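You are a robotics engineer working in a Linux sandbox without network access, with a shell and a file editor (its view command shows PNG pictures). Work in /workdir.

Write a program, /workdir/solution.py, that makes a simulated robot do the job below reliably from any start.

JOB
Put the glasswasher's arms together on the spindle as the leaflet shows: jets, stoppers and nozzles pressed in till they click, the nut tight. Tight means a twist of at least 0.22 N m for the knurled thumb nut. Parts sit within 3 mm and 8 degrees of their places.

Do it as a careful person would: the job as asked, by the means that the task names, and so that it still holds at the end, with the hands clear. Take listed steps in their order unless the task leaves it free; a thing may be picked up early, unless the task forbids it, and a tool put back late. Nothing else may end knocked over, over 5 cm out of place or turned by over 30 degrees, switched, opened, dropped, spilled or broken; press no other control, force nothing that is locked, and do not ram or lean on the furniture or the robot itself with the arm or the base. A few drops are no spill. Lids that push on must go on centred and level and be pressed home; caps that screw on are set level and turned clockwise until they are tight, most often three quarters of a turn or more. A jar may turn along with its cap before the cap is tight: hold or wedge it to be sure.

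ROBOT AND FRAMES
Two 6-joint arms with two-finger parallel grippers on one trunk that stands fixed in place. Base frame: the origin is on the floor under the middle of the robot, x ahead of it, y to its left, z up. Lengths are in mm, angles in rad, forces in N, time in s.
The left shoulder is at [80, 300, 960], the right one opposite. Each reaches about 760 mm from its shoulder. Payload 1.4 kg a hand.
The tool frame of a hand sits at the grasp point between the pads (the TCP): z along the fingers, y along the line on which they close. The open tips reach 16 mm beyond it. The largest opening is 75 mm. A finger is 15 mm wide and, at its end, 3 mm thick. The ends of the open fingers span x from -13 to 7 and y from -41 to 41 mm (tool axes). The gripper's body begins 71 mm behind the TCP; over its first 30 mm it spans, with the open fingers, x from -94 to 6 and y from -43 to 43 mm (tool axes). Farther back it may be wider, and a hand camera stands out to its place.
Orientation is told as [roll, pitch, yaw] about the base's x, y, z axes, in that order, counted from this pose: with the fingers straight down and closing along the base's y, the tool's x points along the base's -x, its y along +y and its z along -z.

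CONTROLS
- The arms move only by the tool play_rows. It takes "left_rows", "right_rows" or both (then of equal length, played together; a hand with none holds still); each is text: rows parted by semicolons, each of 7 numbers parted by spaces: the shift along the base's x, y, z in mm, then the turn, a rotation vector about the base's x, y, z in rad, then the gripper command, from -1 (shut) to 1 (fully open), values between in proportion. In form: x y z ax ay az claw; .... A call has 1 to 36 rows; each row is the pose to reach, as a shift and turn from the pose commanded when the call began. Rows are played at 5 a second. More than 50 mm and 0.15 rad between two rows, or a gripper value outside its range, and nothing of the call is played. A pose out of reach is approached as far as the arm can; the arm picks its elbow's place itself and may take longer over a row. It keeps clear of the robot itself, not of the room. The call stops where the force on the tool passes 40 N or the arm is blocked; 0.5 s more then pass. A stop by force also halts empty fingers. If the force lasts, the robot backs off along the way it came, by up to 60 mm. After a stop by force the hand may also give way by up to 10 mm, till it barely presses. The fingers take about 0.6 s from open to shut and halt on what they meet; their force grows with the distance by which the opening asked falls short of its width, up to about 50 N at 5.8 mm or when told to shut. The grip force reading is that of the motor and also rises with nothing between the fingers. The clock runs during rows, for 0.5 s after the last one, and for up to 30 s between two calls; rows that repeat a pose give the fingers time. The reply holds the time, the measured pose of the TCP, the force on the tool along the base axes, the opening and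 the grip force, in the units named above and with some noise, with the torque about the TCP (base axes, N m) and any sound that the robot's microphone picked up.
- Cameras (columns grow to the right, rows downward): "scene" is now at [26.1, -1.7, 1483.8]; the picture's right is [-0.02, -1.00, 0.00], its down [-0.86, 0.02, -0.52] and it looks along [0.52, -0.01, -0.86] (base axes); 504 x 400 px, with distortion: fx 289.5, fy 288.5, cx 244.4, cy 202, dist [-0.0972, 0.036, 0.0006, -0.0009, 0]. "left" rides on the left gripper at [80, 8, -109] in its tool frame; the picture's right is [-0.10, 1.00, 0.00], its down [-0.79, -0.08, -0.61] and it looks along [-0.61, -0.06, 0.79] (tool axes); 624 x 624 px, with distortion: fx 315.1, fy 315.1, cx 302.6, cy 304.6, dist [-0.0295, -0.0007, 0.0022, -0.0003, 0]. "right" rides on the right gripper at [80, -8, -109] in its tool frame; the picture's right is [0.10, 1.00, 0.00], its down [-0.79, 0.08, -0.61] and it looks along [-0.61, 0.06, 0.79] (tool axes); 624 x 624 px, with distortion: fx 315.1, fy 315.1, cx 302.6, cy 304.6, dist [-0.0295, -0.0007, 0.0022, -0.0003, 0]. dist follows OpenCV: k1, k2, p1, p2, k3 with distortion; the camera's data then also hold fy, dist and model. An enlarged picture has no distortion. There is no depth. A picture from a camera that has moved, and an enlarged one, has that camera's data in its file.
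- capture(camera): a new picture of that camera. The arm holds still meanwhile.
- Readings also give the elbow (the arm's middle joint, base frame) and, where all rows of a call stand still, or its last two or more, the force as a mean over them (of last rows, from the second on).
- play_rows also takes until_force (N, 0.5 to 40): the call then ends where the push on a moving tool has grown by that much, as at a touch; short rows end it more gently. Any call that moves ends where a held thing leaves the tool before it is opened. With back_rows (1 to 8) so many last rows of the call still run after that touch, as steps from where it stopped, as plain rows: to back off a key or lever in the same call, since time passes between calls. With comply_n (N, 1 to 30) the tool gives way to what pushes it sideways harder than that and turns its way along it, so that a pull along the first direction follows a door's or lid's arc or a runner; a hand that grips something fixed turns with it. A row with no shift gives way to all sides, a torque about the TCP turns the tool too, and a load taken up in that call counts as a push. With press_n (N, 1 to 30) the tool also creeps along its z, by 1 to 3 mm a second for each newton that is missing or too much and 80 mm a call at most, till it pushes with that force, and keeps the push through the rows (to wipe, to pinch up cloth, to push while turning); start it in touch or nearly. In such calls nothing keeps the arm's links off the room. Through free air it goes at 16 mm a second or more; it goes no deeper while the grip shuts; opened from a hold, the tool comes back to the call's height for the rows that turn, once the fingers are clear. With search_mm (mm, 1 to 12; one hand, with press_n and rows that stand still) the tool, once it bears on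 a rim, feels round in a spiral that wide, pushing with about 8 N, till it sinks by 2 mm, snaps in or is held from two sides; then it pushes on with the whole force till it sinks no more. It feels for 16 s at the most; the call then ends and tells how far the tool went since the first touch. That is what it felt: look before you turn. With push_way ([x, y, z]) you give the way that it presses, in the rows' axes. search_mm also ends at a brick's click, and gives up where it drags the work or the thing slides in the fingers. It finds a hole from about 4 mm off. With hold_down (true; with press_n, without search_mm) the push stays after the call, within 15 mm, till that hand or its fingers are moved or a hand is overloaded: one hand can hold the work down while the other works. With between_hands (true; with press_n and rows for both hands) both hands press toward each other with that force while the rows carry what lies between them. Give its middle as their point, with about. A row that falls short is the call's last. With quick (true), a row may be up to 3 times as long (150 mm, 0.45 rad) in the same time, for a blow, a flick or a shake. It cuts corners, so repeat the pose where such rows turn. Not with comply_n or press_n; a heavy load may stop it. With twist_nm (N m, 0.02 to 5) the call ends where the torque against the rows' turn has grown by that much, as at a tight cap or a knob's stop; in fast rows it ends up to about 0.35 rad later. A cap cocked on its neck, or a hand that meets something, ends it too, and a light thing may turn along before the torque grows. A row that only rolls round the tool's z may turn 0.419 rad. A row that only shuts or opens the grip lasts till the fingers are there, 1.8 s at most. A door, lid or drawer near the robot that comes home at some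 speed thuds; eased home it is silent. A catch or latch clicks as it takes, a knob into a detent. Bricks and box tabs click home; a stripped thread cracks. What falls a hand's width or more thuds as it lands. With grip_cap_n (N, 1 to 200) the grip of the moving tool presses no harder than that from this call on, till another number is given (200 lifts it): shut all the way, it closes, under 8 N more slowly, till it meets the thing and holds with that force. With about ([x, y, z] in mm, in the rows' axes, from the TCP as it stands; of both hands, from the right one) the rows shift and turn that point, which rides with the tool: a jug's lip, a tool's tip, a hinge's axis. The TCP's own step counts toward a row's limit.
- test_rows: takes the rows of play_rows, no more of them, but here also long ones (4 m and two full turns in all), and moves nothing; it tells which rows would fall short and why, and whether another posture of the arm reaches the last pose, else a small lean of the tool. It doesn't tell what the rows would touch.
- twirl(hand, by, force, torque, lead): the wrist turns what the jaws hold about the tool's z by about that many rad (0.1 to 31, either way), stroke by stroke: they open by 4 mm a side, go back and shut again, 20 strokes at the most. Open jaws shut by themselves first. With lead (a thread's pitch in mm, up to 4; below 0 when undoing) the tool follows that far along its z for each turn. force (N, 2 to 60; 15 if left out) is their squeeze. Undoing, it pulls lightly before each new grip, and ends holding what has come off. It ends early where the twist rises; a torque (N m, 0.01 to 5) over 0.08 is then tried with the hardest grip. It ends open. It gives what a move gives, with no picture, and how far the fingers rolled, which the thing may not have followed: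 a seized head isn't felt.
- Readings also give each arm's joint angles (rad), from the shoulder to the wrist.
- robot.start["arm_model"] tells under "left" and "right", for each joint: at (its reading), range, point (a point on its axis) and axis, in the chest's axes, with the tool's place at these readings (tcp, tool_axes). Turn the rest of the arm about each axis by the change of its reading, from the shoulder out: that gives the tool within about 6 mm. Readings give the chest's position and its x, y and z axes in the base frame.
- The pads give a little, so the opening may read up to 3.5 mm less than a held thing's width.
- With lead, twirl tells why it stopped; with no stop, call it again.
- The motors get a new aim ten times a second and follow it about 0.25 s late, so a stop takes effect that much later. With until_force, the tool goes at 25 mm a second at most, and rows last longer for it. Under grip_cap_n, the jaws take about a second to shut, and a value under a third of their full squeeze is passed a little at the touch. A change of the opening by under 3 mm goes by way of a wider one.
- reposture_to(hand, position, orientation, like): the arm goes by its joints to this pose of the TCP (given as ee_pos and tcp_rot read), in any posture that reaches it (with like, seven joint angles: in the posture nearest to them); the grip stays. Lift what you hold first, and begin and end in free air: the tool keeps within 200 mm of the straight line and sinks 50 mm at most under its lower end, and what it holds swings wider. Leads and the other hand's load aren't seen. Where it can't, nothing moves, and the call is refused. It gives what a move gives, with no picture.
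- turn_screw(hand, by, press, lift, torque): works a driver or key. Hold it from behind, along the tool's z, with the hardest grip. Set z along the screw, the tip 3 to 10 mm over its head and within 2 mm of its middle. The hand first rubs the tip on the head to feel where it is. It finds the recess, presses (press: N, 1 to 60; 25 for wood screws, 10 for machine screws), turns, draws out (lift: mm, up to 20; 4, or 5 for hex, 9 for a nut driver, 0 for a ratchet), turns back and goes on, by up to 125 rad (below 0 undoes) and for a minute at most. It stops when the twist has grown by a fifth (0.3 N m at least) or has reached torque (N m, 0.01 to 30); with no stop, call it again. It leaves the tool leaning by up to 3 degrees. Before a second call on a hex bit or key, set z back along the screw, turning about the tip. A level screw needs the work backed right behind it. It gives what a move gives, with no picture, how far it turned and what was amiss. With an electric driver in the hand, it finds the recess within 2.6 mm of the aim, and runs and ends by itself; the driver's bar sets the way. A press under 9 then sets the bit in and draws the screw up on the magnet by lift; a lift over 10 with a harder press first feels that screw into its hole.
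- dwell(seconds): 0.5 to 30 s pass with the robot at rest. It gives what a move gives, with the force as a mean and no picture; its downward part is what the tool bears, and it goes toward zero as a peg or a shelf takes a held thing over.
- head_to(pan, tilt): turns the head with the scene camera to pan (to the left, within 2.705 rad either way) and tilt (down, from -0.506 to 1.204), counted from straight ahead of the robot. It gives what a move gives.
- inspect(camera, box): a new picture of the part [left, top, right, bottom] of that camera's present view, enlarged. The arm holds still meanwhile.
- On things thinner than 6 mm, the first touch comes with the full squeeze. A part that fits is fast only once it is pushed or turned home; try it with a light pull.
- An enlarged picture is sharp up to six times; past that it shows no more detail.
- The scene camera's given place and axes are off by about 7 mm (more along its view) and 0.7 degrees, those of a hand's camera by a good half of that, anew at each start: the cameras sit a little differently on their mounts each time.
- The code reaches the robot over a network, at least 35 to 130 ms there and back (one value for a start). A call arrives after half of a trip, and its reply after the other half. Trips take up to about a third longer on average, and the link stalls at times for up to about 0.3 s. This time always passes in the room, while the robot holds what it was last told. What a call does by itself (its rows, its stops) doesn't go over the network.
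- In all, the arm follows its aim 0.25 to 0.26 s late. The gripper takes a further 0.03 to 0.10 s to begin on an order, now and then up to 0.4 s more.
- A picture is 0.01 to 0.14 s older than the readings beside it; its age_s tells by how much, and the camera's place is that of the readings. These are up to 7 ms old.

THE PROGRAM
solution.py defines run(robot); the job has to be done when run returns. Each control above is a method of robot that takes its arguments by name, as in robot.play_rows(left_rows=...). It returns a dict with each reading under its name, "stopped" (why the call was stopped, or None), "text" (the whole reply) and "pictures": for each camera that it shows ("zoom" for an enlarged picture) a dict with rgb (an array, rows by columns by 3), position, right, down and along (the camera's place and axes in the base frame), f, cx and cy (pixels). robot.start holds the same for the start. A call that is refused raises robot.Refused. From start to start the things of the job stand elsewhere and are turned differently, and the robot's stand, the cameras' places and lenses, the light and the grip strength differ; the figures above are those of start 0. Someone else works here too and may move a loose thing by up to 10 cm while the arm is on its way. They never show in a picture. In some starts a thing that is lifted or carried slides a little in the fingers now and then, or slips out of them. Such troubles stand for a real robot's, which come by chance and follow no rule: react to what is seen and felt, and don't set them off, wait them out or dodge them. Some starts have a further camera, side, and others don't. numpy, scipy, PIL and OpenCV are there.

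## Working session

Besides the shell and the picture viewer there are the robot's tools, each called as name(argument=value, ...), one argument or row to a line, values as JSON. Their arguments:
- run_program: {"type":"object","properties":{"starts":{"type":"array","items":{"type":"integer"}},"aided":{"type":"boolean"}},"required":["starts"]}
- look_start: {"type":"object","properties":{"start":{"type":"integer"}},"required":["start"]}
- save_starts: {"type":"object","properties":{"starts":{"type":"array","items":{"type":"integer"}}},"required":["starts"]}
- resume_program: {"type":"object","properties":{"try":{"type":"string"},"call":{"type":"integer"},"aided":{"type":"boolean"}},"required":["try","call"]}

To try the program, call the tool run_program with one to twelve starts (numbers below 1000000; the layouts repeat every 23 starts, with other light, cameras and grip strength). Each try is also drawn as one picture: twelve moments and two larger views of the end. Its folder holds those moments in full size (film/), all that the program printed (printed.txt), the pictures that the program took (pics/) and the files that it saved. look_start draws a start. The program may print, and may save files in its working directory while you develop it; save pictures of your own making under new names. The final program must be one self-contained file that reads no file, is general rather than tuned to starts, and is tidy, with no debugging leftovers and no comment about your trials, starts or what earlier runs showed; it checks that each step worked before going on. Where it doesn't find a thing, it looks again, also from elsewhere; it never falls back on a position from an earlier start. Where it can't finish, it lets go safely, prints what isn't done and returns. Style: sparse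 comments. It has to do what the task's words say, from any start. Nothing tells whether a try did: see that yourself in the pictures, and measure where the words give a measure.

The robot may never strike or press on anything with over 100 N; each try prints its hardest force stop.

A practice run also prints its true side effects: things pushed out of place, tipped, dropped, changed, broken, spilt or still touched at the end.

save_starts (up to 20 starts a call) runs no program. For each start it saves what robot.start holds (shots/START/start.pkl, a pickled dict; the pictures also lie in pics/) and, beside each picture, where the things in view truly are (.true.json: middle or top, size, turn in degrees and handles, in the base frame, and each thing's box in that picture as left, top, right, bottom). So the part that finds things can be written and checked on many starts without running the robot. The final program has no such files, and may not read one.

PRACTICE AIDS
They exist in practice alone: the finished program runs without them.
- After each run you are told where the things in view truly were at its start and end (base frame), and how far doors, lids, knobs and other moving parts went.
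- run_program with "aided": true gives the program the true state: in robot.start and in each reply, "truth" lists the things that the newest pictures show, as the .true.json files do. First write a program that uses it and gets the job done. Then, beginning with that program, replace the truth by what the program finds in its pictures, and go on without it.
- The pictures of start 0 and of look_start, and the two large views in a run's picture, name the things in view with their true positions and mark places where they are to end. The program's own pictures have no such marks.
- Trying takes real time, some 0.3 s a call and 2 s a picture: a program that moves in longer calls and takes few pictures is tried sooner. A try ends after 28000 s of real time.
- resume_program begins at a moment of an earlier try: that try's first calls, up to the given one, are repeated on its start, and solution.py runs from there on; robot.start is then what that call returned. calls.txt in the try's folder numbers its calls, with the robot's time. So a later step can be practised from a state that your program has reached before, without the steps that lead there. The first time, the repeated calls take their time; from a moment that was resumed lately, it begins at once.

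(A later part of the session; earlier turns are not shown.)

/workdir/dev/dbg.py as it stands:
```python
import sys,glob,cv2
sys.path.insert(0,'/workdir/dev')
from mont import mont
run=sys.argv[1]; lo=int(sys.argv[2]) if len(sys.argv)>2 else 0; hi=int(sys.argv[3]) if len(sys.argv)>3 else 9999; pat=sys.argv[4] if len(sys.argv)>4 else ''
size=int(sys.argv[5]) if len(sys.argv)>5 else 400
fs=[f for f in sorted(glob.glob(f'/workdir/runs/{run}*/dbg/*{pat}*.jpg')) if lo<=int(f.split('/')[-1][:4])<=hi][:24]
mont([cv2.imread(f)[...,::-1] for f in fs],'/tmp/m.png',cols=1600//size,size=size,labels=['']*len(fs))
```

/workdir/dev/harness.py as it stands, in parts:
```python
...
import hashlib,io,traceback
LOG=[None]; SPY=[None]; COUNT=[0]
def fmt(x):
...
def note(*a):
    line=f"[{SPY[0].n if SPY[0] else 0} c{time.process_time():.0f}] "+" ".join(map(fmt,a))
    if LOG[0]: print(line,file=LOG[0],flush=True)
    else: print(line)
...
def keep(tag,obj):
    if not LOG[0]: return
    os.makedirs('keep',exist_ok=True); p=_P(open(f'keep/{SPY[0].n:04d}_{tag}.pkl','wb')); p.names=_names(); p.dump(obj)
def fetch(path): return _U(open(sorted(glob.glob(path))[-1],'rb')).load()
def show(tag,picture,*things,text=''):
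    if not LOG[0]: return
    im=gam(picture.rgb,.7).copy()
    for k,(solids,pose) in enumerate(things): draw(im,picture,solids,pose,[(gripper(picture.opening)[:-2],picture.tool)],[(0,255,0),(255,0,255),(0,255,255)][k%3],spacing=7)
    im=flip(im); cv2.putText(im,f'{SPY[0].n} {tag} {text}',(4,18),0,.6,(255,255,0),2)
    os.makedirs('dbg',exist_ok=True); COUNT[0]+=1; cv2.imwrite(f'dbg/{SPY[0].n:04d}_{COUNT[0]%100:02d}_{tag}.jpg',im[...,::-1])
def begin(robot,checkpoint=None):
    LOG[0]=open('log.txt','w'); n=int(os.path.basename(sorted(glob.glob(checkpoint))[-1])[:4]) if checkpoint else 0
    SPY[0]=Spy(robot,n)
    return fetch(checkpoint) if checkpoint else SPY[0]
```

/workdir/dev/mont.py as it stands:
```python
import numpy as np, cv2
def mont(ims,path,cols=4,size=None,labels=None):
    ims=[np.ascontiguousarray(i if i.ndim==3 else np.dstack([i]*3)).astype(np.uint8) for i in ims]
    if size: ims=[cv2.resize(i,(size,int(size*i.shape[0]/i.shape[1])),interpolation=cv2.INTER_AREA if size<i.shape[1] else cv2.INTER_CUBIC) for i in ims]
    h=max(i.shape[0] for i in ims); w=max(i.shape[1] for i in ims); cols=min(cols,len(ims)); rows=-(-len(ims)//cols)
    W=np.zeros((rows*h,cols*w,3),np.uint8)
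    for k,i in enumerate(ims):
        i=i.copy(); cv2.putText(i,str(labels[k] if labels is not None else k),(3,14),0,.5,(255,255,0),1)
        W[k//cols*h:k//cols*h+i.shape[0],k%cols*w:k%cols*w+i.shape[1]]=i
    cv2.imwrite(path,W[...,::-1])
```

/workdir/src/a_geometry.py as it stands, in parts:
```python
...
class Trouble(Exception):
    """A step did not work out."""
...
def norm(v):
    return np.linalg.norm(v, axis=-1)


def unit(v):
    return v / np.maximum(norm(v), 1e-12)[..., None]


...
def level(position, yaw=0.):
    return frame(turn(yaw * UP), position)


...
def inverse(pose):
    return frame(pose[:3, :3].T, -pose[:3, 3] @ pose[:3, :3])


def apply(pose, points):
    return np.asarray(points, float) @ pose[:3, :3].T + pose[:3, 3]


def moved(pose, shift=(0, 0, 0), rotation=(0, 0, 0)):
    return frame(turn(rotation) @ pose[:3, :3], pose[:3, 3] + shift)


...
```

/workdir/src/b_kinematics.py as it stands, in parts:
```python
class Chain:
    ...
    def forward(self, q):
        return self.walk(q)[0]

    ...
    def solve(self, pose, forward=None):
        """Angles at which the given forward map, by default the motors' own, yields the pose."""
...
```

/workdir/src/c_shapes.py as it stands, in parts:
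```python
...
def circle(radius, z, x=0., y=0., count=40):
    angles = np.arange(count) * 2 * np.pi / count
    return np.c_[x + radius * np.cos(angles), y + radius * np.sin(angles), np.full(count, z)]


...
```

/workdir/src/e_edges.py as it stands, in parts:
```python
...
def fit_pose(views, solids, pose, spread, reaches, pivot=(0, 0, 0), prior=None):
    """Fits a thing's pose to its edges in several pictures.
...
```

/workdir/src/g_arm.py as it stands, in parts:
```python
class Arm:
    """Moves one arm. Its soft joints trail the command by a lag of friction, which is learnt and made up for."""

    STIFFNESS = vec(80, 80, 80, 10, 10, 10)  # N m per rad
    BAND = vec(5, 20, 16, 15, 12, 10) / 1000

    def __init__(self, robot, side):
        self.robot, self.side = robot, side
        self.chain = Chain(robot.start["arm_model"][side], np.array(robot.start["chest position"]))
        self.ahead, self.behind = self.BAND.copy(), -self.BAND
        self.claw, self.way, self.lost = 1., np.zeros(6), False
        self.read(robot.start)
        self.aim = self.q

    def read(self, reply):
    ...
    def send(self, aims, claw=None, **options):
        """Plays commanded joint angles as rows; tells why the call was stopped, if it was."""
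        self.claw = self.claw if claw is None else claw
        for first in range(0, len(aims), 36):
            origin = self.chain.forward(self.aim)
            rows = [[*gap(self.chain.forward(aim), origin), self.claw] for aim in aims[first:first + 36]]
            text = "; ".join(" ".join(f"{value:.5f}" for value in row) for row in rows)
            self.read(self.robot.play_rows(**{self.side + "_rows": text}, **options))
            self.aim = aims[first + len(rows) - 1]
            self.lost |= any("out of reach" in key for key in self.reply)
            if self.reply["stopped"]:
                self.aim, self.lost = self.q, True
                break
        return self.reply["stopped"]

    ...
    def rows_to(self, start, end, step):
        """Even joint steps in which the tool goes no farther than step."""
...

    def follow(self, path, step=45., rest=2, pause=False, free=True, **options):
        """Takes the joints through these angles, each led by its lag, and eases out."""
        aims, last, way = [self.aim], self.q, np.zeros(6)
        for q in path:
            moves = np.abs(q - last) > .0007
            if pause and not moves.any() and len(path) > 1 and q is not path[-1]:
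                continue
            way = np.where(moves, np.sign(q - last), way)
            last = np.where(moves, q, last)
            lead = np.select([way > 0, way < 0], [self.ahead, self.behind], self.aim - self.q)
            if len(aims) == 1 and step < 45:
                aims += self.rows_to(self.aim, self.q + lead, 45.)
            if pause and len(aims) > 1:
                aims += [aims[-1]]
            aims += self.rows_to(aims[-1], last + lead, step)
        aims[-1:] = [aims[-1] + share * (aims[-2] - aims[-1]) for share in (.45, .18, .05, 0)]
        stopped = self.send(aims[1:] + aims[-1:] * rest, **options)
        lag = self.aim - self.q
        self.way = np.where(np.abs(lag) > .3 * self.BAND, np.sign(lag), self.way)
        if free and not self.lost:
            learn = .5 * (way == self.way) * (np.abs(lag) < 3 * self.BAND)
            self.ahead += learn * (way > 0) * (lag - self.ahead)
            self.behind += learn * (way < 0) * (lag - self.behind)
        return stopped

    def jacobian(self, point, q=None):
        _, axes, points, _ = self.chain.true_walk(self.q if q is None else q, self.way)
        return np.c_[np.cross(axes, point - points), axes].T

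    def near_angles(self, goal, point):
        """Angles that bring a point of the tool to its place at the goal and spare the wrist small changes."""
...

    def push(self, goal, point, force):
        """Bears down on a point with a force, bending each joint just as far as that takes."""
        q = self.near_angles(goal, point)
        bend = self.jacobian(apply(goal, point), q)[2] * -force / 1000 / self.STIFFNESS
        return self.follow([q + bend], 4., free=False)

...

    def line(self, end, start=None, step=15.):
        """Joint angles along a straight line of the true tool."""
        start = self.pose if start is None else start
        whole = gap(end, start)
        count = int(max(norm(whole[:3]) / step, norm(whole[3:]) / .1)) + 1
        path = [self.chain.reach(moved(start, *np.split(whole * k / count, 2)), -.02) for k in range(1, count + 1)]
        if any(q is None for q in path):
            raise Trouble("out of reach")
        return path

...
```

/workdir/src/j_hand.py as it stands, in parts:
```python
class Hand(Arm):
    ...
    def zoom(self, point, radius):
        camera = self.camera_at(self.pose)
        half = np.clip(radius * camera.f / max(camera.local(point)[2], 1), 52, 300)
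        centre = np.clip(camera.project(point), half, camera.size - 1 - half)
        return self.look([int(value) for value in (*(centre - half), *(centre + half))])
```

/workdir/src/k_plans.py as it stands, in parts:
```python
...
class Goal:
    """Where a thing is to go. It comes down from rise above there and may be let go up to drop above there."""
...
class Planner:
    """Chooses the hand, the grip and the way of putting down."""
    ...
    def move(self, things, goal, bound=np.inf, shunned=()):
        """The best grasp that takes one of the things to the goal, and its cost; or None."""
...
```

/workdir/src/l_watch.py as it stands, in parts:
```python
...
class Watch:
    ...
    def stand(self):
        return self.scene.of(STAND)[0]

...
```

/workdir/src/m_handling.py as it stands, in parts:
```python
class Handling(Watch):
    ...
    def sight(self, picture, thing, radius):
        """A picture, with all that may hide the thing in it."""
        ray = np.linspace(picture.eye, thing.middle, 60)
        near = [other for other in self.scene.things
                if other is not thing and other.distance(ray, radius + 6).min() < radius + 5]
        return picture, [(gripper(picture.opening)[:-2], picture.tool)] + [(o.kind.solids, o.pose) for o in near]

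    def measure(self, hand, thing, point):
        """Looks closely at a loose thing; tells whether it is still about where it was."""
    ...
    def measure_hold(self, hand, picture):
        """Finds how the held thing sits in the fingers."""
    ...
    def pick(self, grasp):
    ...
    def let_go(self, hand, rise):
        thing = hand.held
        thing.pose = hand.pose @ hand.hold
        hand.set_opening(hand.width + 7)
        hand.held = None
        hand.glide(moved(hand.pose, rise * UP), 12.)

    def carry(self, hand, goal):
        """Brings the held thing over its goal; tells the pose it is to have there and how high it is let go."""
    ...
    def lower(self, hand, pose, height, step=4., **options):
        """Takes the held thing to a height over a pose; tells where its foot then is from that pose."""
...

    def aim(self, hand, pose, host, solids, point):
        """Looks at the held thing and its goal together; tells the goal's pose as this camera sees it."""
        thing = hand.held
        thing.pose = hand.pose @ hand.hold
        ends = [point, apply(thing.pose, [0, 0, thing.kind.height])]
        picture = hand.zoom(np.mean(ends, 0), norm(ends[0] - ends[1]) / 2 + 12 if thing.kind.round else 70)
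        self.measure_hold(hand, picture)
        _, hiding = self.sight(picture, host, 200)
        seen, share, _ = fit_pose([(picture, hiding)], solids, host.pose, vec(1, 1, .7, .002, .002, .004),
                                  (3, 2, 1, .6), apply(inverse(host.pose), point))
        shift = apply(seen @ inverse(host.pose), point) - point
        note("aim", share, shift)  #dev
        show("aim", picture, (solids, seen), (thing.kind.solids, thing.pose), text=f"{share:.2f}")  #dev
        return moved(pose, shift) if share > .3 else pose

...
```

View /tmp/m.png

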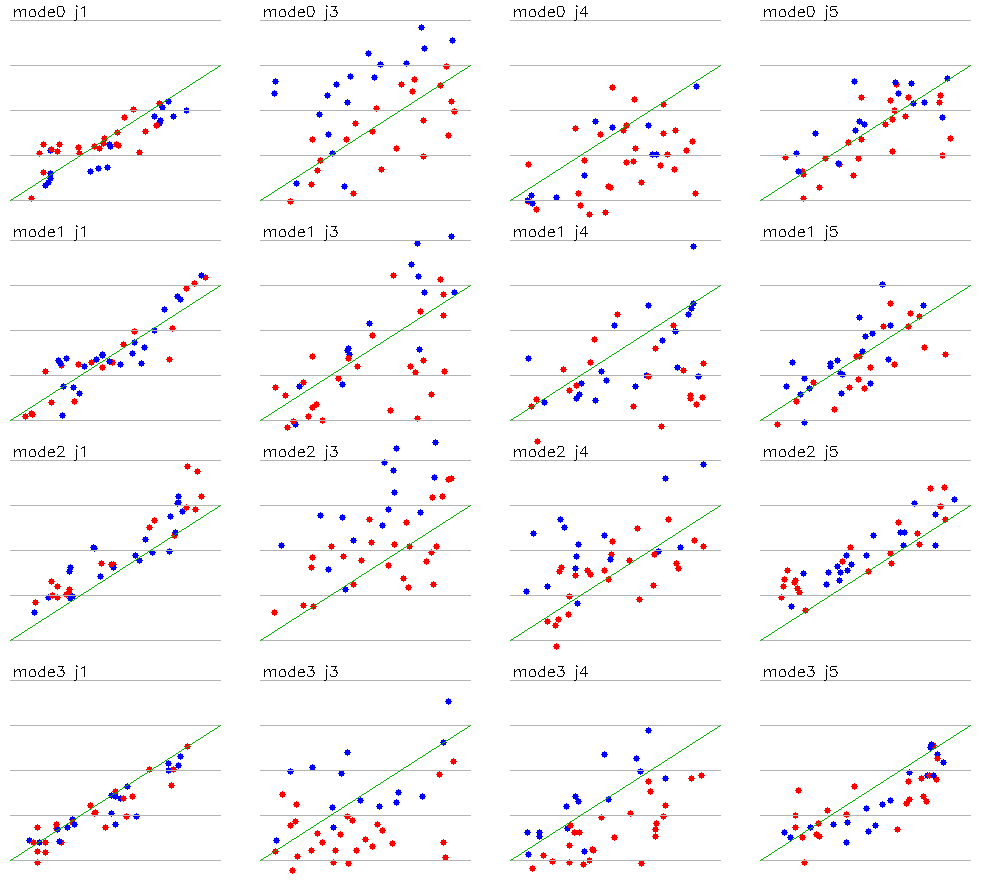

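```bash
cd /workdir; python - <<'E'
import pickle,numpy as np
np.set_printoptions(precision=1,suppress=True,linewidth=200)
D=pickle.load(open('runs/023_start0/D.pkl','rb'))
for k in range(8,26):
    mode,q,aim,end,way,size,q1,sel=D[k]
    print(mode,'dcmd',(end-aim)*1000,'dq',(q1-q)*1000,'lag',(end-q1)*1000)
X=np.array([np.r_[(d[3]-d[2]),(d[2]-d[1]),d[6]-d[1]] for d in D])*1000; sel=np.array([d[7] for d in D])
for j in range(6):
    m=~sel[:,j]; cols=[i for i in range(6) if sel[m][:,i].any()]
    A=np.c_[X[m][:,cols],X[m][:,6+j],np.ones(m.sum())]; y=X[m][:,12+j]
    c=np.linalg.lstsq(A,y,rcond=None)[0]; print(j+1,[i+1 for i in cols],np.array2string(c,precision=2),y.std().round(2),(y-A@c).std().round(2))
print(D[0][1])
E
```

```text
0 dcmd [-12.8   0.    0.   29.3   0.    0. ] dq [-6.2 -0.4  7.4  5.1 -0.9 -1.9] lag [-2.2 18.8  5.2 17.4 10.7 -6.4]
1 dcmd [-17.8   0.    0.  -31.3   0.    0. ] dq [-15.8   1.8  -2.8   2.4   6.2   1.9] lag [ -4.2  17.    8.  -16.4   4.5  -8.3]
0 dcmd [ 0.   0.  17.5  0.  11.3  0. ] dq [-1.   0.3 15.2 -7.7  7.7 -2.1] lag [-3.2 16.7 10.2 -8.6  8.1 -6.2]
1 dcmd [ 0.   0.  16.   0.   9.6  0. ] dq [ 0.6 -0.3 19.6 -3.1 15.1  1.3] lag [-3.8 17.   6.7 -5.5  2.7 -7.5]
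0 dcmd [ -9.8   0.    0.  -17.4   0.    0. ] dq [-6.2  0.9 -0.7 -7.4 -2.1 -1.4] lag [ -7.4  16.1   7.4 -15.6   4.8  -6.1]
1 dcmd [16.8  0.   0.  39.6  0.   0. ] dq [ 6.6 -0.1  1.5  5.8  2.3  1.7] lag [ 2.8 16.2  5.9 18.1  2.5 -7.9]
0 dcmd [  0.    0.  -31.7   0.  -20.8   0. ] dq [  0.1  -0.3 -12.1  13.4 -11.1   0.2] lag [  2.7  16.5 -13.8   4.7  -7.3  -8.1]
1 dcmd [ 0.   0.  -4.9  0.  -2.9  0. ] dq [ 0.4  1.7 -7.   2.4  0.5  0.1] lag [  2.3  14.8 -11.7   2.4 -10.7  -8.2]
0 dcmd [  9.4   0.    0.  -21.2   0.    0. ] dq [ 3.1  0.2 -1.9  1.4 -2.9  0.1] lag [  8.6  14.6  -9.8 -20.2  -7.8  -8.3]
1 dcmd [9.6 0.  0.  3.5 0.  0. ] dq [13.4 -1.7  3.5 -3.9 -0.2 -0.6] lag [  4.8  16.3 -13.3 -12.9  -7.6  -7.7]
0 dcmd [  0.    0.  -11.4   0.   -4.5   0. ] dq [ 0.9  1.1 -5.8  0.4 -3.2  0.5] lag [  4.   15.2 -19.  -13.3  -8.9  -8.2]
1 dcmd [ 0.   0.   0.5  0.  -7.   0. ] dq [-0.9  0.1 -0.3 -5.3 -7.1 -1.1] lag [  4.9  15.1 -18.2  -7.9  -8.8  -7.1]
0 dcmd [  3.6   0.    0.  -12.9   0.    0. ] dq [ 1.6  0.3 -3.2 -4.3 -1.5  0.9] lag [  6.9  14.8 -14.9 -16.5  -7.3  -8.1]
1 dcmd [ 5.7  0.   0.  -1.5  0.   0. ] dq [ 7.3  0.2 -1.4 -8.9 -1.6 -1.2] lag [  5.3  14.6 -13.6  -9.1  -5.7  -6.9]
0 dcmd [ 0.   0.  -3.6  0.  25.5  0. ] dq [ 0.4  0.3  0.2 -1.5 12.9  1. ] lag [  4.9  14.3 -17.4  -7.6   6.9  -7.9]
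1 dcmd [  0.    0.   34.9   0.  -22.9   0. ] dq [ 0.5  1.1 -0.5  0.1 -4.5 -2. ] lag [  4.4  13.2  18.   -7.7 -11.5  -5.9]
0 dcmd [-20.2   0.    0.   -5.6   0.    0. ] dq [-7.6  0.8  6.7  0.2 -2.9  1.6] lag [ -8.1  12.4  11.2 -13.5  -8.7  -7.5]
1 dcmd [-2.5  0.   0.  33.   0.   0. ] dq [-2.1  0.2  1.4 10.5 -1.2 -1.1] lag [-8.5 12.3  9.9  9.  -7.5 -6.4]
1 [3, 5] [-0.   -0.01  0.15 -0.13] 1.17 0.98
2 [1, 3, 4, 5] [ 0.    0.01  0.   -0.    0.04 -0.09] 0.92 0.88
3 [1, 4] [-0.01  0.02  0.23  0.55] 3.54 2.68
4 [3, 5] [-0.02 -0.01  0.4   1.12] 4.63 2.77
5 [1, 4] [ 0.01 -0.01  0.24  0.22] 2.32 1.72
6 [1, 3, 4, 5] [ 0.01 -0.01 -0.01  0.    0.09  0.2 ] 0.99 0.94
[0.2 0.6 1.5 0.4 1.6 0.1]
```

```bash
cd /workdir; python - <<'E'
exec(open('/workdir/dev/lib.py').read())
w=fetch('/workdir/runs/020_start0/keep/*watch.pkl'); c=w.hands[1].chain
def comp(a,b):
    p=c.forward(a)[:3,3]; d=c.forward(b)[:3,3]-p; r=unit(p-c.points[1]); t=unit(np.cross(UP,r)); return vec(d@t,d@r,d@np.cross(r,t))
D=pickle.load(open('runs/023_start0/D.pkl','rb'))
for mode in range(4):
  for s in (0,2):
    E=np.array([comp(q+sel*way*size,q1) for m,q,aim,end,way,size,q1,sel in D if m==mode and sel[s]])
    print(mode,'j1+j4' if s==0 else 'j3+j5','rms t,r,swing',np.sqrt((E**2).mean(0)))
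D=pickle.load(open('runs/022_start0/D.pkl','rb'))
for mode in range(4):
    R=[d for d in D if d[0]==mode]; lag=np.array([(d[3]-d[6]) for d in R]); way=np.array([d[4] for d in R])
    mean=np.where(way>0,np.nanmean(np.where(way>0,lag,np.nan),0),np.nanmean(np.where(way<0,lag,np.nan),0))
    E=np.array([comp(d[3]-m,d[6]) for d,m in zip(R,mean)]); print('all',mode,np.sqrt((E**2).mean(0)),np.nanmean(np.where(way>0,lag,np.nan),0)*1000,np.nanmean(np.where(way<0,lag,np.nan),0)*1000)
E
grep -c . runs/023_start0/calls.txt
```

```text
0 j1+j4 rms t,r,swing [1.28 1.38 2.16]
0 j3+j5 rms t,r,swing [0.89 1.67 1.89]
1 j1+j4 rms t,r,swing [0.92 1.12 0.89]
1 j3+j5 rms t,r,swing [0.39 1.13 1.82]
2 j1+j4 rms t,r,swing [1.34 0.77 0.64]
2 j3+j5 rms t,r,swing [0.73 1.3  2.21]
3 j1+j4 rms t,r,swing [0.79 0.87 0.56]
3 j3+j5 rms t,r,swing [0.64 1.09 1.8 ]
all 0 [1.06 0.97 1.76] [ 4.8  21.7  10.18 12.4   8.24 10.82] [ -5.7  -25.23 -17.75 -14.7   -9.91 -10.77]
all 1 [1.12 0.75 1.68] [ 6.32 22.51 11.53 13.26  9.22 11.22] [ -6.09 -26.03 -17.98 -14.09 -10.   -11.21]
all 2 [0.97 0.98 1.57] [ 2.57 19.66  9.47  9.92  5.72  9.09] [ -3.18 -23.06 -16.44 -12.46  -6.53  -9.75]
all 3 [1.03 0.89 1.58] [ 4.98 22.37 12.22 13.19  8.82 11.01] [ -5.21 -25.5  -18.86 -14.48  -9.61 -11.54]
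377
```

```bash
cd /workdir
python - <<'E'
p='/workdir/src/g_arm.py'; s=open(p).read()
s=s.replace("BAND = vec(5, 20, 16, 15, 12, 10) / 1000","BAND = vec(6, 22, 15, 14, 10, 11) / 1000")
a=s.index("    def follow("); b=s.index("    def jacobian(")
s=s[:a]+'''    def follow(self, path, step=45., rest=2, pause=False, free=True, bend=0., **options):
        """Takes the joints through these angles, each led by its lag, and eases out. A joint that stays is unloaded."""
        aims, last, way = [self.aim], self.q, np.zeros(6)
        for q in path:
            moves = np.abs(q - last) > .0007
            if pause and not moves.any() and len(path) > 1 and q is not path[-1]:
                continue
            way = np.where(moves, np.sign(q - last), way)
            last = np.where(moves, q, last)
            lead = np.select([way > 0, way < 0], [self.ahead, self.behind], (self.ahead + self.behind) / 2)
            if len(aims) == 1 and step < 45:
                aims += self.rows_to(self.aim, self.q + .85 * lead + self.bend, 45.)
            if pause and len(aims) > 1:
                aims += [aims[-1]]
            aims += self.rows_to(aims[-1], last + lead + bend, step)
        aims[-1:] = [aims[-1] + share * (aims[-2] - aims[-1]) for share in (.4, .1, 0)]
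        start, self.bend = self.q, bend
        stopped = self.send(aims[1:] + aims[-1:] * rest, **options)
        lag = self.aim - self.q - bend
        self.way = np.where(way * lag > .3 * self.BAND, way, self.way)
        LAGS.append((self.side, start, self.q, way, lag, step, free, self.ahead.copy(), self.behind.copy()))  #dev
        if free and not self.lost:
            slid = (np.abs(self.q - start) > .003) | (way * lag > way * lead)
            learn = .4 * slid * (way * lag > 0) * (np.abs(lag) < 3 * self.BAND)
            self.ahead += learn * (way > 0) * (lag - self.ahead)
            self.behind += learn * (way < 0) * (lag - self.behind)
        return stopped

'''+s[b:]
s=s.replace("self.claw, self.way, self.lost = 1., np.zeros(6), False","self.claw, self.way, self.bend, self.lost = 1., np.zeros(6), 0., False")
a=s.index("    def push("); b=s.index("    def line(")
s=s[:a]+'''    def swing(self, place, q=None):
        """How a place on the tool moves with the base, the shoulder and the wrist's pitch."""
        return self.jacobian(place, q)[:3, [0, 1, 3]]

    def line_up(self, point, target, within, tries=6):
        """Trims base and wrist till a swing of the shoulder alone would take a point of the tool to the target."""
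        for left in range(tries, -1, -1):
            place = apply(self.pose, point)
            slopes = self.swing(place)
            change = np.linalg.solve(slopes, target - place)
            misses = np.abs(change) * norm(np.cross(slopes.T, unit(slopes[:, 1])))
            note("    line_up", misses * np.sign(change), "height", place[2] - target[2])  #dev
            if misses.max() < within * (1.5 - left / tries / 2) or not left:
                return misses.max()
            change *= misses > .6 * within
            height = (place + slopes @ change - target)[2]
            change[1] = (5 - height) / slopes[2, 1] * (height < 2.5)
            self.follow([self.q + np.insert(change, [2, 3, 3], 0)], 6., 1)

    def swing_by(self, point, rise, **options):
        """Raises or lowers a point of the tool with the shoulder alone."""
        self.follow([self.q + np.eye(6)[1] * rise / self.swing(apply(self.pose, point))[2, 1]], 5., 1, **options)

    def push(self, goal, point, force):
        """Bears down on a point with a force, bending each joint just as far as that takes."""
        q = self.near_angles(goal, point)
        bend = self.jacobian(apply(goal, point), q)[2] * -force / 1000 / self.STIFFNESS
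        return self.follow([q], 12., free=False, bend=bend)

    def relax(self):
        """Takes the command back to where the joints are, so that the tool presses no more."""
        self.follow([self.q], 20., 1, free=False)

'''+s[b:]
s=s.replace("self.aim, self.lost = self.q, True","self.aim, self.bend, self.lost = self.q, 0., True")
open(p,'w').write(s)

p='/workdir/src/m_handling.py'; s=open(p).read()
a=s.index("    def aim(")
s=s[:a]+'''    def aim(self, hand, host, solids, point):
        """Looks at the held thing and a point of its host together; tells how far off this camera sees that point."""
        thing = hand.held
        thing.pose = hand.pose @ hand.hold
        ends = [point, apply(thing.pose, [0, 0, thing.kind.height])]
        picture = hand.zoom(np.mean(ends, 0), norm(ends[0] - ends[1]) / 2 + 12 if thing.kind.round else 70)
        self.measure_hold(hand, picture)
        _, hiding = self.sight(picture, host, 200)
        seen, share, _ = fit_pose([(picture, hiding)], solids, host.pose, vec(1, 1, .7, .002, .002, .004),
                                  (3, 2, 1, .6), apply(inverse(host.pose), point))
        shift = apply(seen @ inverse(host.pose), point) - point
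        note("aim", share, shift)  #dev
        show("aim", picture, (solids, seen), (thing.kind.solids, thing.pose), text=f"{share:.2f}")  #dev
        return shift * (share > .3)

    def enter(self, hand, pose, mouth, host, solids, within):
        """Gets the held thing's foot past the mouth, which lies that high over its pose; tells the pose as seen."""
        point = pose[:3, 3] + mouth * UP
        slant = hand.swing(point)[:, 1]
        slant = slant / slant[2] - UP
        self.lower(hand, moved(pose, 13 * slant), mouth + 13, 6.)
        for attempt in range(7):
            self.lower(hand, moved(pose, 6 * slant), mouth + 6)
            shift = self.aim(hand, host, solids, point)
            seen, foot = moved(pose, shift), hand.hold[:3, 3]
            target = point + shift + (attempt > 1) * circle(1.5, 0, count=5)[attempt % 5]
            hand.line_up(foot, target - UP, within)
            for depth in (4, 8):
                hand.swing_by(foot, target[2] - depth - apply(hand.pose, foot)[2], free=False)
                note("  swung", apply(hand.pose, foot) - point - shift, "F", hand.force)  #dev
                if apply(hand.pose, foot)[2] < target[2] - 3:
                    return seen
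            self.aim(hand, host, solids, point)  #dev
            self.lower(hand, moved(pose, 11 * slant), mouth + 11, 6.)
        raise Trouble("it does not go in")

    def thread_on(self, hand, goal):
        """Lowers a ring or an arm's hub down the spindle."""
        pose, drop = self.carry(hand, goal)
        mouth = apply(self.stand.pose, SPINDLE_TOP * UP)[2] - pose[2, 3]
        pose = self.enter(hand, pose, mouth, self.stand, STAND.solids[3:5], 1.)
        if mouth > drop + 30:
            self.lower(hand, pose, drop + 15, 10., free=False)
        off = self.lower(hand, pose, drop - 2, free=False)
        thing = hand.held
        self.let_go(hand, goal.rise - drop - 8)
        thing.pose, thing.fitted = pose, True
        return off[2] - drop

    def plug_in(self, hand, goal, host):
        pose, _ = self.carry(hand, goal)
        thing = hand.held
        pose = self.enter(hand, pose, thing.kind.stem, host, host.kind.solids, .6)
        for force in (4, 10, 16, 22, 28):
            hand.push(pose @ inverse(hand.hold), hand.hold[:3, 3], force)
            note("  push", force, (hand.pose @ hand.hold)[:3, 3] - pose[:3, 3], hand.force)  #dev
            if "click" in hand.reply["text"]:
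                note(hand.reply["text"][-300:])  #dev
                break
        hand.relax()
        note("  relaxed", (hand.pose @ hand.hold)[:3, 3] - pose[:3, 3], hand.force)  #dev
        self.let_go(hand, goal.rise)
        thing.pose, thing.fitted = pose, True
        self.measure(hand, thing, thing.middle)
'''
open(p,'w').write(s)
E
sed -i 's/^LOG=\[None\]; /LAGS=[]; LOG=[None]; /' dev/harness.py
cat > solution.py <<'E'
exec(open('/workdir/dev/lib.py').read())
def run(robot):
    w=begin(robot,'/workdir/runs/020_start0/keep/*watch.pkl'); w.__class__=Handling
    for h in w.hands: h.bend=0.
    S=w.stand.pose
    try:
        for kind,h in ((BUSH,19.5),(WASH,31.5)):
            yaws={WASH:(90,-90),RINSE:(0,180)}.get(kind,(0,))
            g=Goal([S@level([0,0,h],y*DEG) for y in yaws],SPINDLE_TOP+22-h,30 if kind is BUSH else 0,kind.round)
            gr,c=Planner(w.hands,w.scene).move([t for t in w.scene.of(kind) if not t.fitted],g)
            w.pick(gr); note('left',w.thread_on(gr.hand,g)); keep('step',w)
        host=w.scene.of(WASH)[0]; w.measure(gr.hand,host,host.middle)
        for x,z in WASH.sockets[:2]:
            g=Goal([host.pose@level([x,0,z-BLUE.stem])],29,0,True)
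            gr,c=Planner(w.hands,w.scene).move([t for t in w.scene.of(BLUE) if not t.fitted],g)
            w.pick(gr); w.plug_in(gr.hand,g,host); keep('step',w)
    except Exception: note(traceback.format_exc())
    keep('lags',LAGS)
E
```

```text
(no output)
```

resume_program(
  try="020_start0",
  call=56,
)

```text
start 0: the program ran to its end; ended at 395 s after 140 calls; force stops 0; side effects: none; picture: runs/024_start0/film.png
truly, at the start (base frame, mm): plastic wash arm middle [500.0, 148.0, 753.0], turned 8.0 degrees; spacer sleeve middle [442.0, 440.0, 755.0], turned -74.0 degrees; steel rinse arm middle [630.0, 358.0, 751.0], turned 77.0 degrees; bearing bush middle [511.0, 372.0, 746.0], turned -94.0 degrees; bearing bush middle [513.0, 267.0, 746.0], turned 79.0 degrees; knurled thumb nut middle [637.0, -158.0, 749.0], turned -1.0 degrees; yellow wash jet middle [621.0, -502.0, 751.0], turned -176.0 degrees; blue wash jet middle [364.0, -14.0, 751.0], turned -28.0 degrees; blue wash jet middle [359.0, -335.0, 751.0], turned 13.0 degrees; blue wash jet middle [500.0, -256.0, 751.0], turned -88.0 degrees; blue wash jet middle [386.0, -474.0, 751.0], turned 69.0 degrees; yellow wash jet middle [639.0, -398.0, 751.0], turned -26.0 degrees; end stopper middle [456.0, -219.0, 749.0], turned 151.0 degrees; end stopper middle [482.0, -534.0, 749.0], turned 93.0 degrees; red rinse nozzle middle [381.0, -75.0, 751.0], turned -131.0 degrees; red rinse nozzle middle [340.0, -251.0, 751.0], turned -149.0 degrees
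truly, at the end (base frame, mm): plastic wash arm middle [544.0, -50.0, 785.0], turned 90.0 degrees; spacer sleeve middle [442.0, 440.0, 755.0], turned -74.0 degrees; steel rinse arm middle [630.0, 358.0, 751.0], turned 77.0 degrees; bearing bush middle [511.0, 372.0, 746.0], turned -94.0 degrees; bearing bush middle [545.0, -50.0, 766.0], turned 48.0 degrees; knurled thumb nut middle [637.0, -158.0, 749.0], turned -1.0 degrees; yellow wash jet middle [621.0, -502.0, 751.0], turned -176.0 degrees; blue wash jet middle [544.0, -100.0, 801.0], turned -44.0 degrees; blue wash jet middle [359.0, -335.0, 751.0], turned 13.0 degrees; blue wash jet middle [544.0, 0.0, 801.0], turned 116.0 degrees; end stopper middle [456.0, -219.0, 749.0], turned 151.0 degrees; end stopper middle [482.0, -534.0, 749.0], turned 93.0 degrees; red rinse nozzle middle [381.0, -75.0, 751.0], turned -131.0 degrees; red rinse nozzle middle [340.0, -251.0, 751.0], turned -149.0 degrees; red rinse nozzle middle [415.0, -298.0, 751.0], turned 124.0 degrees; red rinse nozzle middle [384.0, -372.0, 751.0], turned -176.0 degrees
```

```bash
cd /workdir; cut -c1-150 runs/024_start0/log.txt; python dev/dbg.py 024 70
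```

```text
[56 c3] pick left bush@[509.6 271.7 740.1] yaw0.0 tilt0.0 T[503.  271.7 758.7] h-0 l38 open 46.00 lift [ 0.  0. 40.]
[59 c4] measure bush@[509.6 271.7 740.1] yaw0.0 tilt0.0 0.90 [-1.35  1.06 -0.79] [0.05 0.36 0.  ] True
[60 c4]   stage 0.60 [-1.13  0.31 -0.52]
[61 c4]   stage 0.25 [-0.43 -0.25 -0.17]
[62 c4]   stage 0 [-0.7  -0.66  1.05]
[66 c4]   at grasp [-0.06  0.63  0.39] [-0.04 -0.12  0.45]
[67 c4] measure bush@[508.2 272.8 739.3] yaw0.0 tilt0.4 0.69 [ 1.38 -0.65  0.74] [-0.19  0.09 -0.  ] True
[68 c4]   closed 30.10 49.90 width 32.00
[70 c4] hold bush 0.78 [-0.45  0.43 -0.48] [-0.1  -0.58 -0.  ]
[70 c5] carry T[536.9 -41.7 777.1] h-30 l38 drop 18.93
[72 c5]   lower 123.50 [ -1.85  -3.56 126.61] [ 0.01 -0.37 -0.24] F [-0.4  -0.24  1.23]
[73 c5]   lower 116.50 [ -0.01  -0.16 115.25] [ 0.2  -0.15  0.12] F [ 0.39 -0.75  0.98]
[74 c5] hold bush 0.49 [0.16 0.28 0.05] [ 0.16 -0.41 -0.17]
[74 c6] aim 0.90 [ 0.7   0.82 -0.06]
[74 c6]     line_up [-0.94  0.   -0.03] height 5.68
[75 c6]   swung [-1.36 -0.98 -2.92] F [-2.7  1.   0.4]
[76 c6]   swung [-1.92 -0.54 -5.32] F [ 0.8 -0.7  0.6]
[77 c6]   lower 33.93 [-0.83 -0.37 35.76] [ 0.01  0.08 -0.06] F [ 0.01 -0.21  1.14]
[78 c6]   lower 16.93 [-0.49 -0.21 20.18] [ 0.01 -0.04  0.03] F [-0.11 -0.14  1.65]
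[80 c6] left 1.25
[80 c7] pick right wash arm@[497.  152.2 740.2] yaw8.1 tilt0.2 T[455.4 146.3 760.1] h8 l38 open 48.00 lift [ 0.  0. 40.]
[84 c8] measure wash arm@[497.  152.2 740.2] yaw8.1 tilt0.2 0.48 [-0.66  2.44 -0.15] [-0.   -0.09  0.38] True
[85 c8]   stage 0.60 [0.6  0.39 0.94]
[86 c8]   stage 0.25 [-0.32  4.29  4.85]
[87 c8]   stage 0 [0.43 0.45 1.92]
[89 c8]   at grasp [ 0.19  0.21 -0.16] [-0.11  0.19  0.55]
[90 c8] measure wash arm@[496.3 154.6 740. ] yaw8.5 tilt0.1 0.45 [ 0.86 -1.16  0.27] [-0.02  0.13 -0.08] True
[91 c8]   closed 33.50 50.50 width 34.00
[93 c9] hold wash arm 0.42 [ 0.4   0.29 -0.2 ] [ 0.73  0.45 -0.29]
[93 c9] carry T[543.6 -86.9 790.6] h91 l39 drop 0.00
[95 c10]   lower 111.50 [  0.94  -6.44 113.35] [-1.06 -0.18 -0.23] F [ 3.13  0.66 -0.42]
[96 c10]   lower 104.50 [  0.02  -4.82 100.1 ] [-0.92  0.44 -0.14] F [ 5.05  0.87 -0.75]
[97 c10] hold wash arm 0.51 [ 0.19  0.58 -0.42] [ 0.73  0.12 -0.65]
[97 c10] aim 0.00 [ 0. -0.  0.]
[97 c10]     line_up [ 4.95  0.   -2.33] height 2.83
[98 c10]     line_up [ 0.78 -0.    1.71] height -2.80
[99 c10]     line_up [ 0.26  0.   -0.57] height 0.07
[100 c10]   swung [-0.01 -1.21 -5.35] F [-1.5 -0.6 -1.4]
[101 c10]   lower 15.00 [ 0.72 -0.87 10.52] [-0.6  -0.65  0.06] F [ 0.92  0.17 -0.25]
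[102 c10]   lower -2.00 [ 0.95 -0.21  1.13] [-0.51 -1.1   0.22] F [-0.15 -0.87  3.59]
[104 c10] left 1.13
[105 c10] measure wash arm@[543.8 -45.2 771.4] yaw90.3 tilt0.1 0.50 [-1.25  2.36 -0.01] [-0.13 -0.   -0.01] True
[105 c11] pick right blue jet@[362.7 -10.2 740.5] yaw0.0 tilt0.0 T[359.6 -13.3 766.5] h45 l22 open 30.00 lift [ 0.  0. 40.]
[108 c12] measure blue jet@[362.7 -10.2 740.5] yaw0.0 tilt0.0 0.92 [0.26 0.96 0.02] [-0.02  0.01  0.  ] True
[109 c12]   stage 0.60 [-1.45 -1.56 -2.86]
[110 c12]   stage 0.25 [-1.72 -0.82 -2.75]
[111 c12]   stage 0 [-1.9   0.14 -0.37]
[115 c12]   at grasp [0.35 0.82 0.08] [0.11 0.16 0.13]
[116 c12] measure blue jet@[363.   -9.2 740.6] yaw0.0 tilt0.1 0.77 [-0.18  0.86 -0.86] [ 0.09 -0.    0.  ] True
[117 c12]   closed 14.40 50.20 width 16.00
[119 c12] hold blue jet 0.67 [-0.26  0.84 -0.17] [-0.54  0.72  0.3 ]
[119 c12] carry T[539.5 -95.5 817.2] h30 l23 drop 0.00
[121 c13]   lower 19.60 [-0.92  1.44 20.74] [ 0.41  0.34 -0.13] F [-4.67 -1.89 -0.43]
[122 c13]   lower 12.60 [ 1.72  0.36 14.67] [ 0.53  0.13 -0.41] F [ 4.15  2.06 -0.27]
[123 c13] hold blue jet 0.84 [ 0.1  -0.25  0.33] [ 0.66  1.   -0.3 ]
[123 c13] aim 0.61 [ 0.94 -0.94  0.16]
[123 c13]     line_up [-0.65  0.    0.59] height 8.57
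[124 c13]     line_up [-0.37  0.    0.47] height 7.73
[125 c13]   swung [0.48 1.95 1.22] F [ 0.  -0.1  1.2]
[126 c13]   swung [-0.77  1.57 -2.84] F [-0.4 -0.3  1.4]
[127 c13] hold blue jet 0.61 [-0.49  0.23  0.49] [ 0.05 -1.16 -0.02]
[127 c14] aim 0.75 [0.52 0.54 0.12]
[128 c14]   lower 17.60 [ 0.06 -0.77 19.25] [-0.21  0.09 -0.36] F [ 1.16  0.68 -1.49]
[129 c14]   lower 12.60 [-0.28 -1.45 11.93] [-0.18  0.05 -0.38] F [ 4.61  1.62 -0.37]
[130 c14] hold blue jet 0.84 [ 0.14 -0.47  0.16] [ 0.33  0.92 -0.12]
[130 c14] aim 0.65 [ 1.33 -1.56  0.17]
[130 c14]     line_up [-0.25  0.   -1.32] height 5.96
[131 c14]     line_up [0.39 0.   0.17] height 4.50
[132 c14]   swung [ 0.49  0.04 -1.6 ] F [-1.4  0.1  0.6]
[133 c14]   swung [ 0.21 -0.25 -5.14] F [-0.7 -0.3  0.6]
[134 c14]   reply play_rows {'heard': 'snap'}
[134 c14]   push 4 [-0.47  0.87 -1.72] [3.04 1.8  2.91]
[135 c14]   push 10 [-0.91  0.1  -3.27] [-2.4  -0.36  9.74]
[136 c14]   push 16 [-3.11 -0.6  -4.29] [2.91 1.75 9.74]
[137 c14]   push 22 [-3.9  -1.21 -5.75] [ 0.74  1.24 14.63]
[138 c14]   push 28 [-6.03 -2.14 -8.26] [ 0.13  0.85 20.74]
[139 c14]   relaxed [-1.1   1.77 -2.3 ] [0.4 0.6 2.7]
[142 c14] measure blue jet@[544.2 -94.4 791. ] yaw-15.2 tilt0.1 0.91 [ 0.22  0.29 -0.47] [ 0.12 -0.57 -0.  ] True
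[142 c15] pick right blue jet@[ 387.6 -469.6  740.1] yaw-0.0 tilt0.0 T[ 382.8 -466.8  765.8] h-30 l30 open 30.00 lift [ 0.  0. 40.]
[145 c15] measure blue jet@[ 387.6 -469.6  740.1] yaw-0.0 tilt0.0 0.96 [ 0.17 -0.43 -0.36] [-0.04 -0.02 -0.  ] True
[146 c15]   stage 0.60 [-1.58  1.2  -1.93]
[147 c15]   stage 0.25 [-1.46  0.66 -1.4 ]
[148 c15]   stage 0 [-0.59  1.21  0.12]
[152 c15]   at grasp [-0.82  0.96 -0.98] [0.06 0.05 0.05]
[153 c16] measure blue jet@[ 387.8 -470.   739.7] yaw-0.0 tilt0.0 0.82 [ 1.74  0.31 -0.44] [0.02 0.01 0.  ] True
[154 c16]   closed 14.40 50.40 width 16.00
[156 c16] hold blue jet 0.90 [ 0.33 -0.27  0.5 ] [0.02 2.37 0.09]
[156 c16] carry T[533.3   5.1 815.9] h15 l32 drop 0.00
[158 c17]   lower 19.60 [-3.47  3.34 20.1 ] [0.08 0.22 0.62] F [-4.63 -2.9  -0.09]
[159 c17]   lower 12.60 [ 0.79  0.86 14.09] [0.2  0.07 0.14] F [0.34 0.67 1.24]
[160 c17] hold blue jet 0.79 [0.31 0.66 0.09] [-0.41  0.7  -0.07]
[160 c17] aim 0.59 [ 0.69 -1.22  0.19]
[160 c17]     line_up [-2.35  0.    0.67] height 8.07
[161 c17]     line_up [0.44 0.   0.71] height 8.82
[162 c17]     line_up [-2.01  0.    0.43] height 8.90
[163 c17]     line_up [0.78 0.   0.31] height 8.72
[164 c17]     line_up [-1.91  0.    0.58] height 8.59
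[165 c17]     line_up [ 0.4  0.  -0.6] height 8.39
[166 c17]   swung [-0.58  0.12 -1.12] F [-2.4 -1.7  1.7]
[167 c17]   swung [-0.66  0.77 -1.69] F [-2.5 -1.4  1.3]
[168 c17] hold blue jet 0.72 [ 0.38  0.05 -0.01] [ 0.19  0.88 -0.2 ]
[168 c18] aim 0.52 [-0.17  0.09  0.14]
[169 c18]   lower 17.60 [ 2.36 -4.57 13.73] [-0.13  0.26 -0.26] F [ 3.93  2.3  -0.59]
[170 c18]   lower 12.60 [-0.71  0.66 11.09] [-0.09  0.27  0.29] F [ 4.59  2.93 -0.62]
[171 c18] hold blue jet 0.77 [-0.07 -0.07  0.24] [-0.03 -0.38  0.05]
[171 c18] aim 0.62 [ 1.53 -1.56  0.76]
[171 c18]     line_up [-2.98  0.   -0.08] height 4.56
[172 c18]     line_up [-3.53  0.   -0.26] height 3.64
[173 c18]     line_up [1.33 0.   0.04] height 3.69
[174 c18]     line_up [-1.48  0.   -0.48] height 3.64
[175 c18]     line_up [1.3  0.   1.23] height 4.67
[176 c18]     line_up [-1.25  0.   -2.3 ] height 3.08
[177 c18]     line_up [ 0.72  0.   -1.98] height 3.41
[178 c18]   swung [-0.41 -0.48  0.06] F [-0.9  1.3  1.3]
[179 c18]   swung [-1.06 -0.14 -2.09] F [-2.4  0.2  1. ]
[180 c18] hold blue jet 0.69 [-0.14 -0.13 -0.08] [-0.01  0.15  0.07]
[180 c18] aim 0.54 [0.33 0.09 0.17]
[181 c18]   lower 17.60 [ 0.15 -5.2  14.12] [-0.23  0.52 -0.31] F [-0.16 -0.2  -1.55]
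[182 c18]   lower 12.60 [ 0.25 -2.76 11.16] [-0.08  0.27 -0.07] F [ 4.11  2.47 -0.68]
[183 c19] hold blue jet 0.76 [-0.46  0.43 -0.03] [-0.24 -0.44 -0.08]
[183 c19] aim 0.62 [ 1.75 -1.43  0.92]
[183 c19]     line_up [ 1.36  0.   -0.55] height 4.91
[184 c19]     line_up [0.83 0.   0.85] height 5.17
[185 c19]     line_up [0.59 0.   0.62] height 4.85
[186 c19]   swung [-0.15  0.43 -1.09] F [-2.  -2.2  0.9]
[187 c19]   swung [-0.63 -0.01 -6.07] F [-1.8 -3.2  0.1]
[188 c19]   reply play_rows {'heard': 'snap'}
[188 c19]   push 4 [-0.5  -0.05 -1.38] [4.49 2.45 2.91]
[189 c19]   push 10 [-1.87 -0.54 -3.48] [-0.8  -0.94  9.46]
[190 c19]   push 16 [-5.72  1.   -6.19] [ 3.49  2.13 13.05]
[191 c19]   reply play_rows {'stopped': 'stopped in row 8 (right hand): the arm was blocked; the commanded pose is now the measured one', 'stops so fa
[191 c19]   push 22 [-1.91  0.74 -3.61] [ 0.63  0.05 14.43]
[192 c19]   reply play_rows {'stopped': 'stopped in row 22 (right hand): the arm was blocked; the commanded pose is now the measured one', 'stops so f
[192 c19]   push 28 [-2.69  0.57 -4.2 ] [ 0.8   0.35 22.26]
[193 c19]   reply play_rows {'stops so far': 2}
[193 c19]   relaxed [-1.41  1.   -2.46] [-1.1 -1.1  0.5]
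[194 c19]   reply play_rows {'stops so far': 2}
[195 c19]   reply play_rows {'stops so far': 2}
[196 c19] measure blue jet@[544.1   5.8 791.7] yaw44.9 tilt0.1 0.91 [ 0.34 -0.83 -1.26] [ 0.21 -0.86 -0.  ] True
```

```bash
cd /workdir
python - <<'E'
import glob,cv2,sys
sys.path.insert(0,'/workdir/dev')
from mont import mont
want=['0084','0093','0097_*aim','0105','0116','0123_*aim','0127_*aim','0142','0160_*aim','0168_*aim','0180_*aim','0196']
fs=[sorted(glob.glob(f'/workdir/runs/024_start0/dbg/{w}*'))[0] for w in want]
mont([cv2.imread(f)[...,::-1] for f in fs],'/tmp/m.png',cols=4,size=400,labels=['']*len(fs))
E
```

```text
(no output)
```

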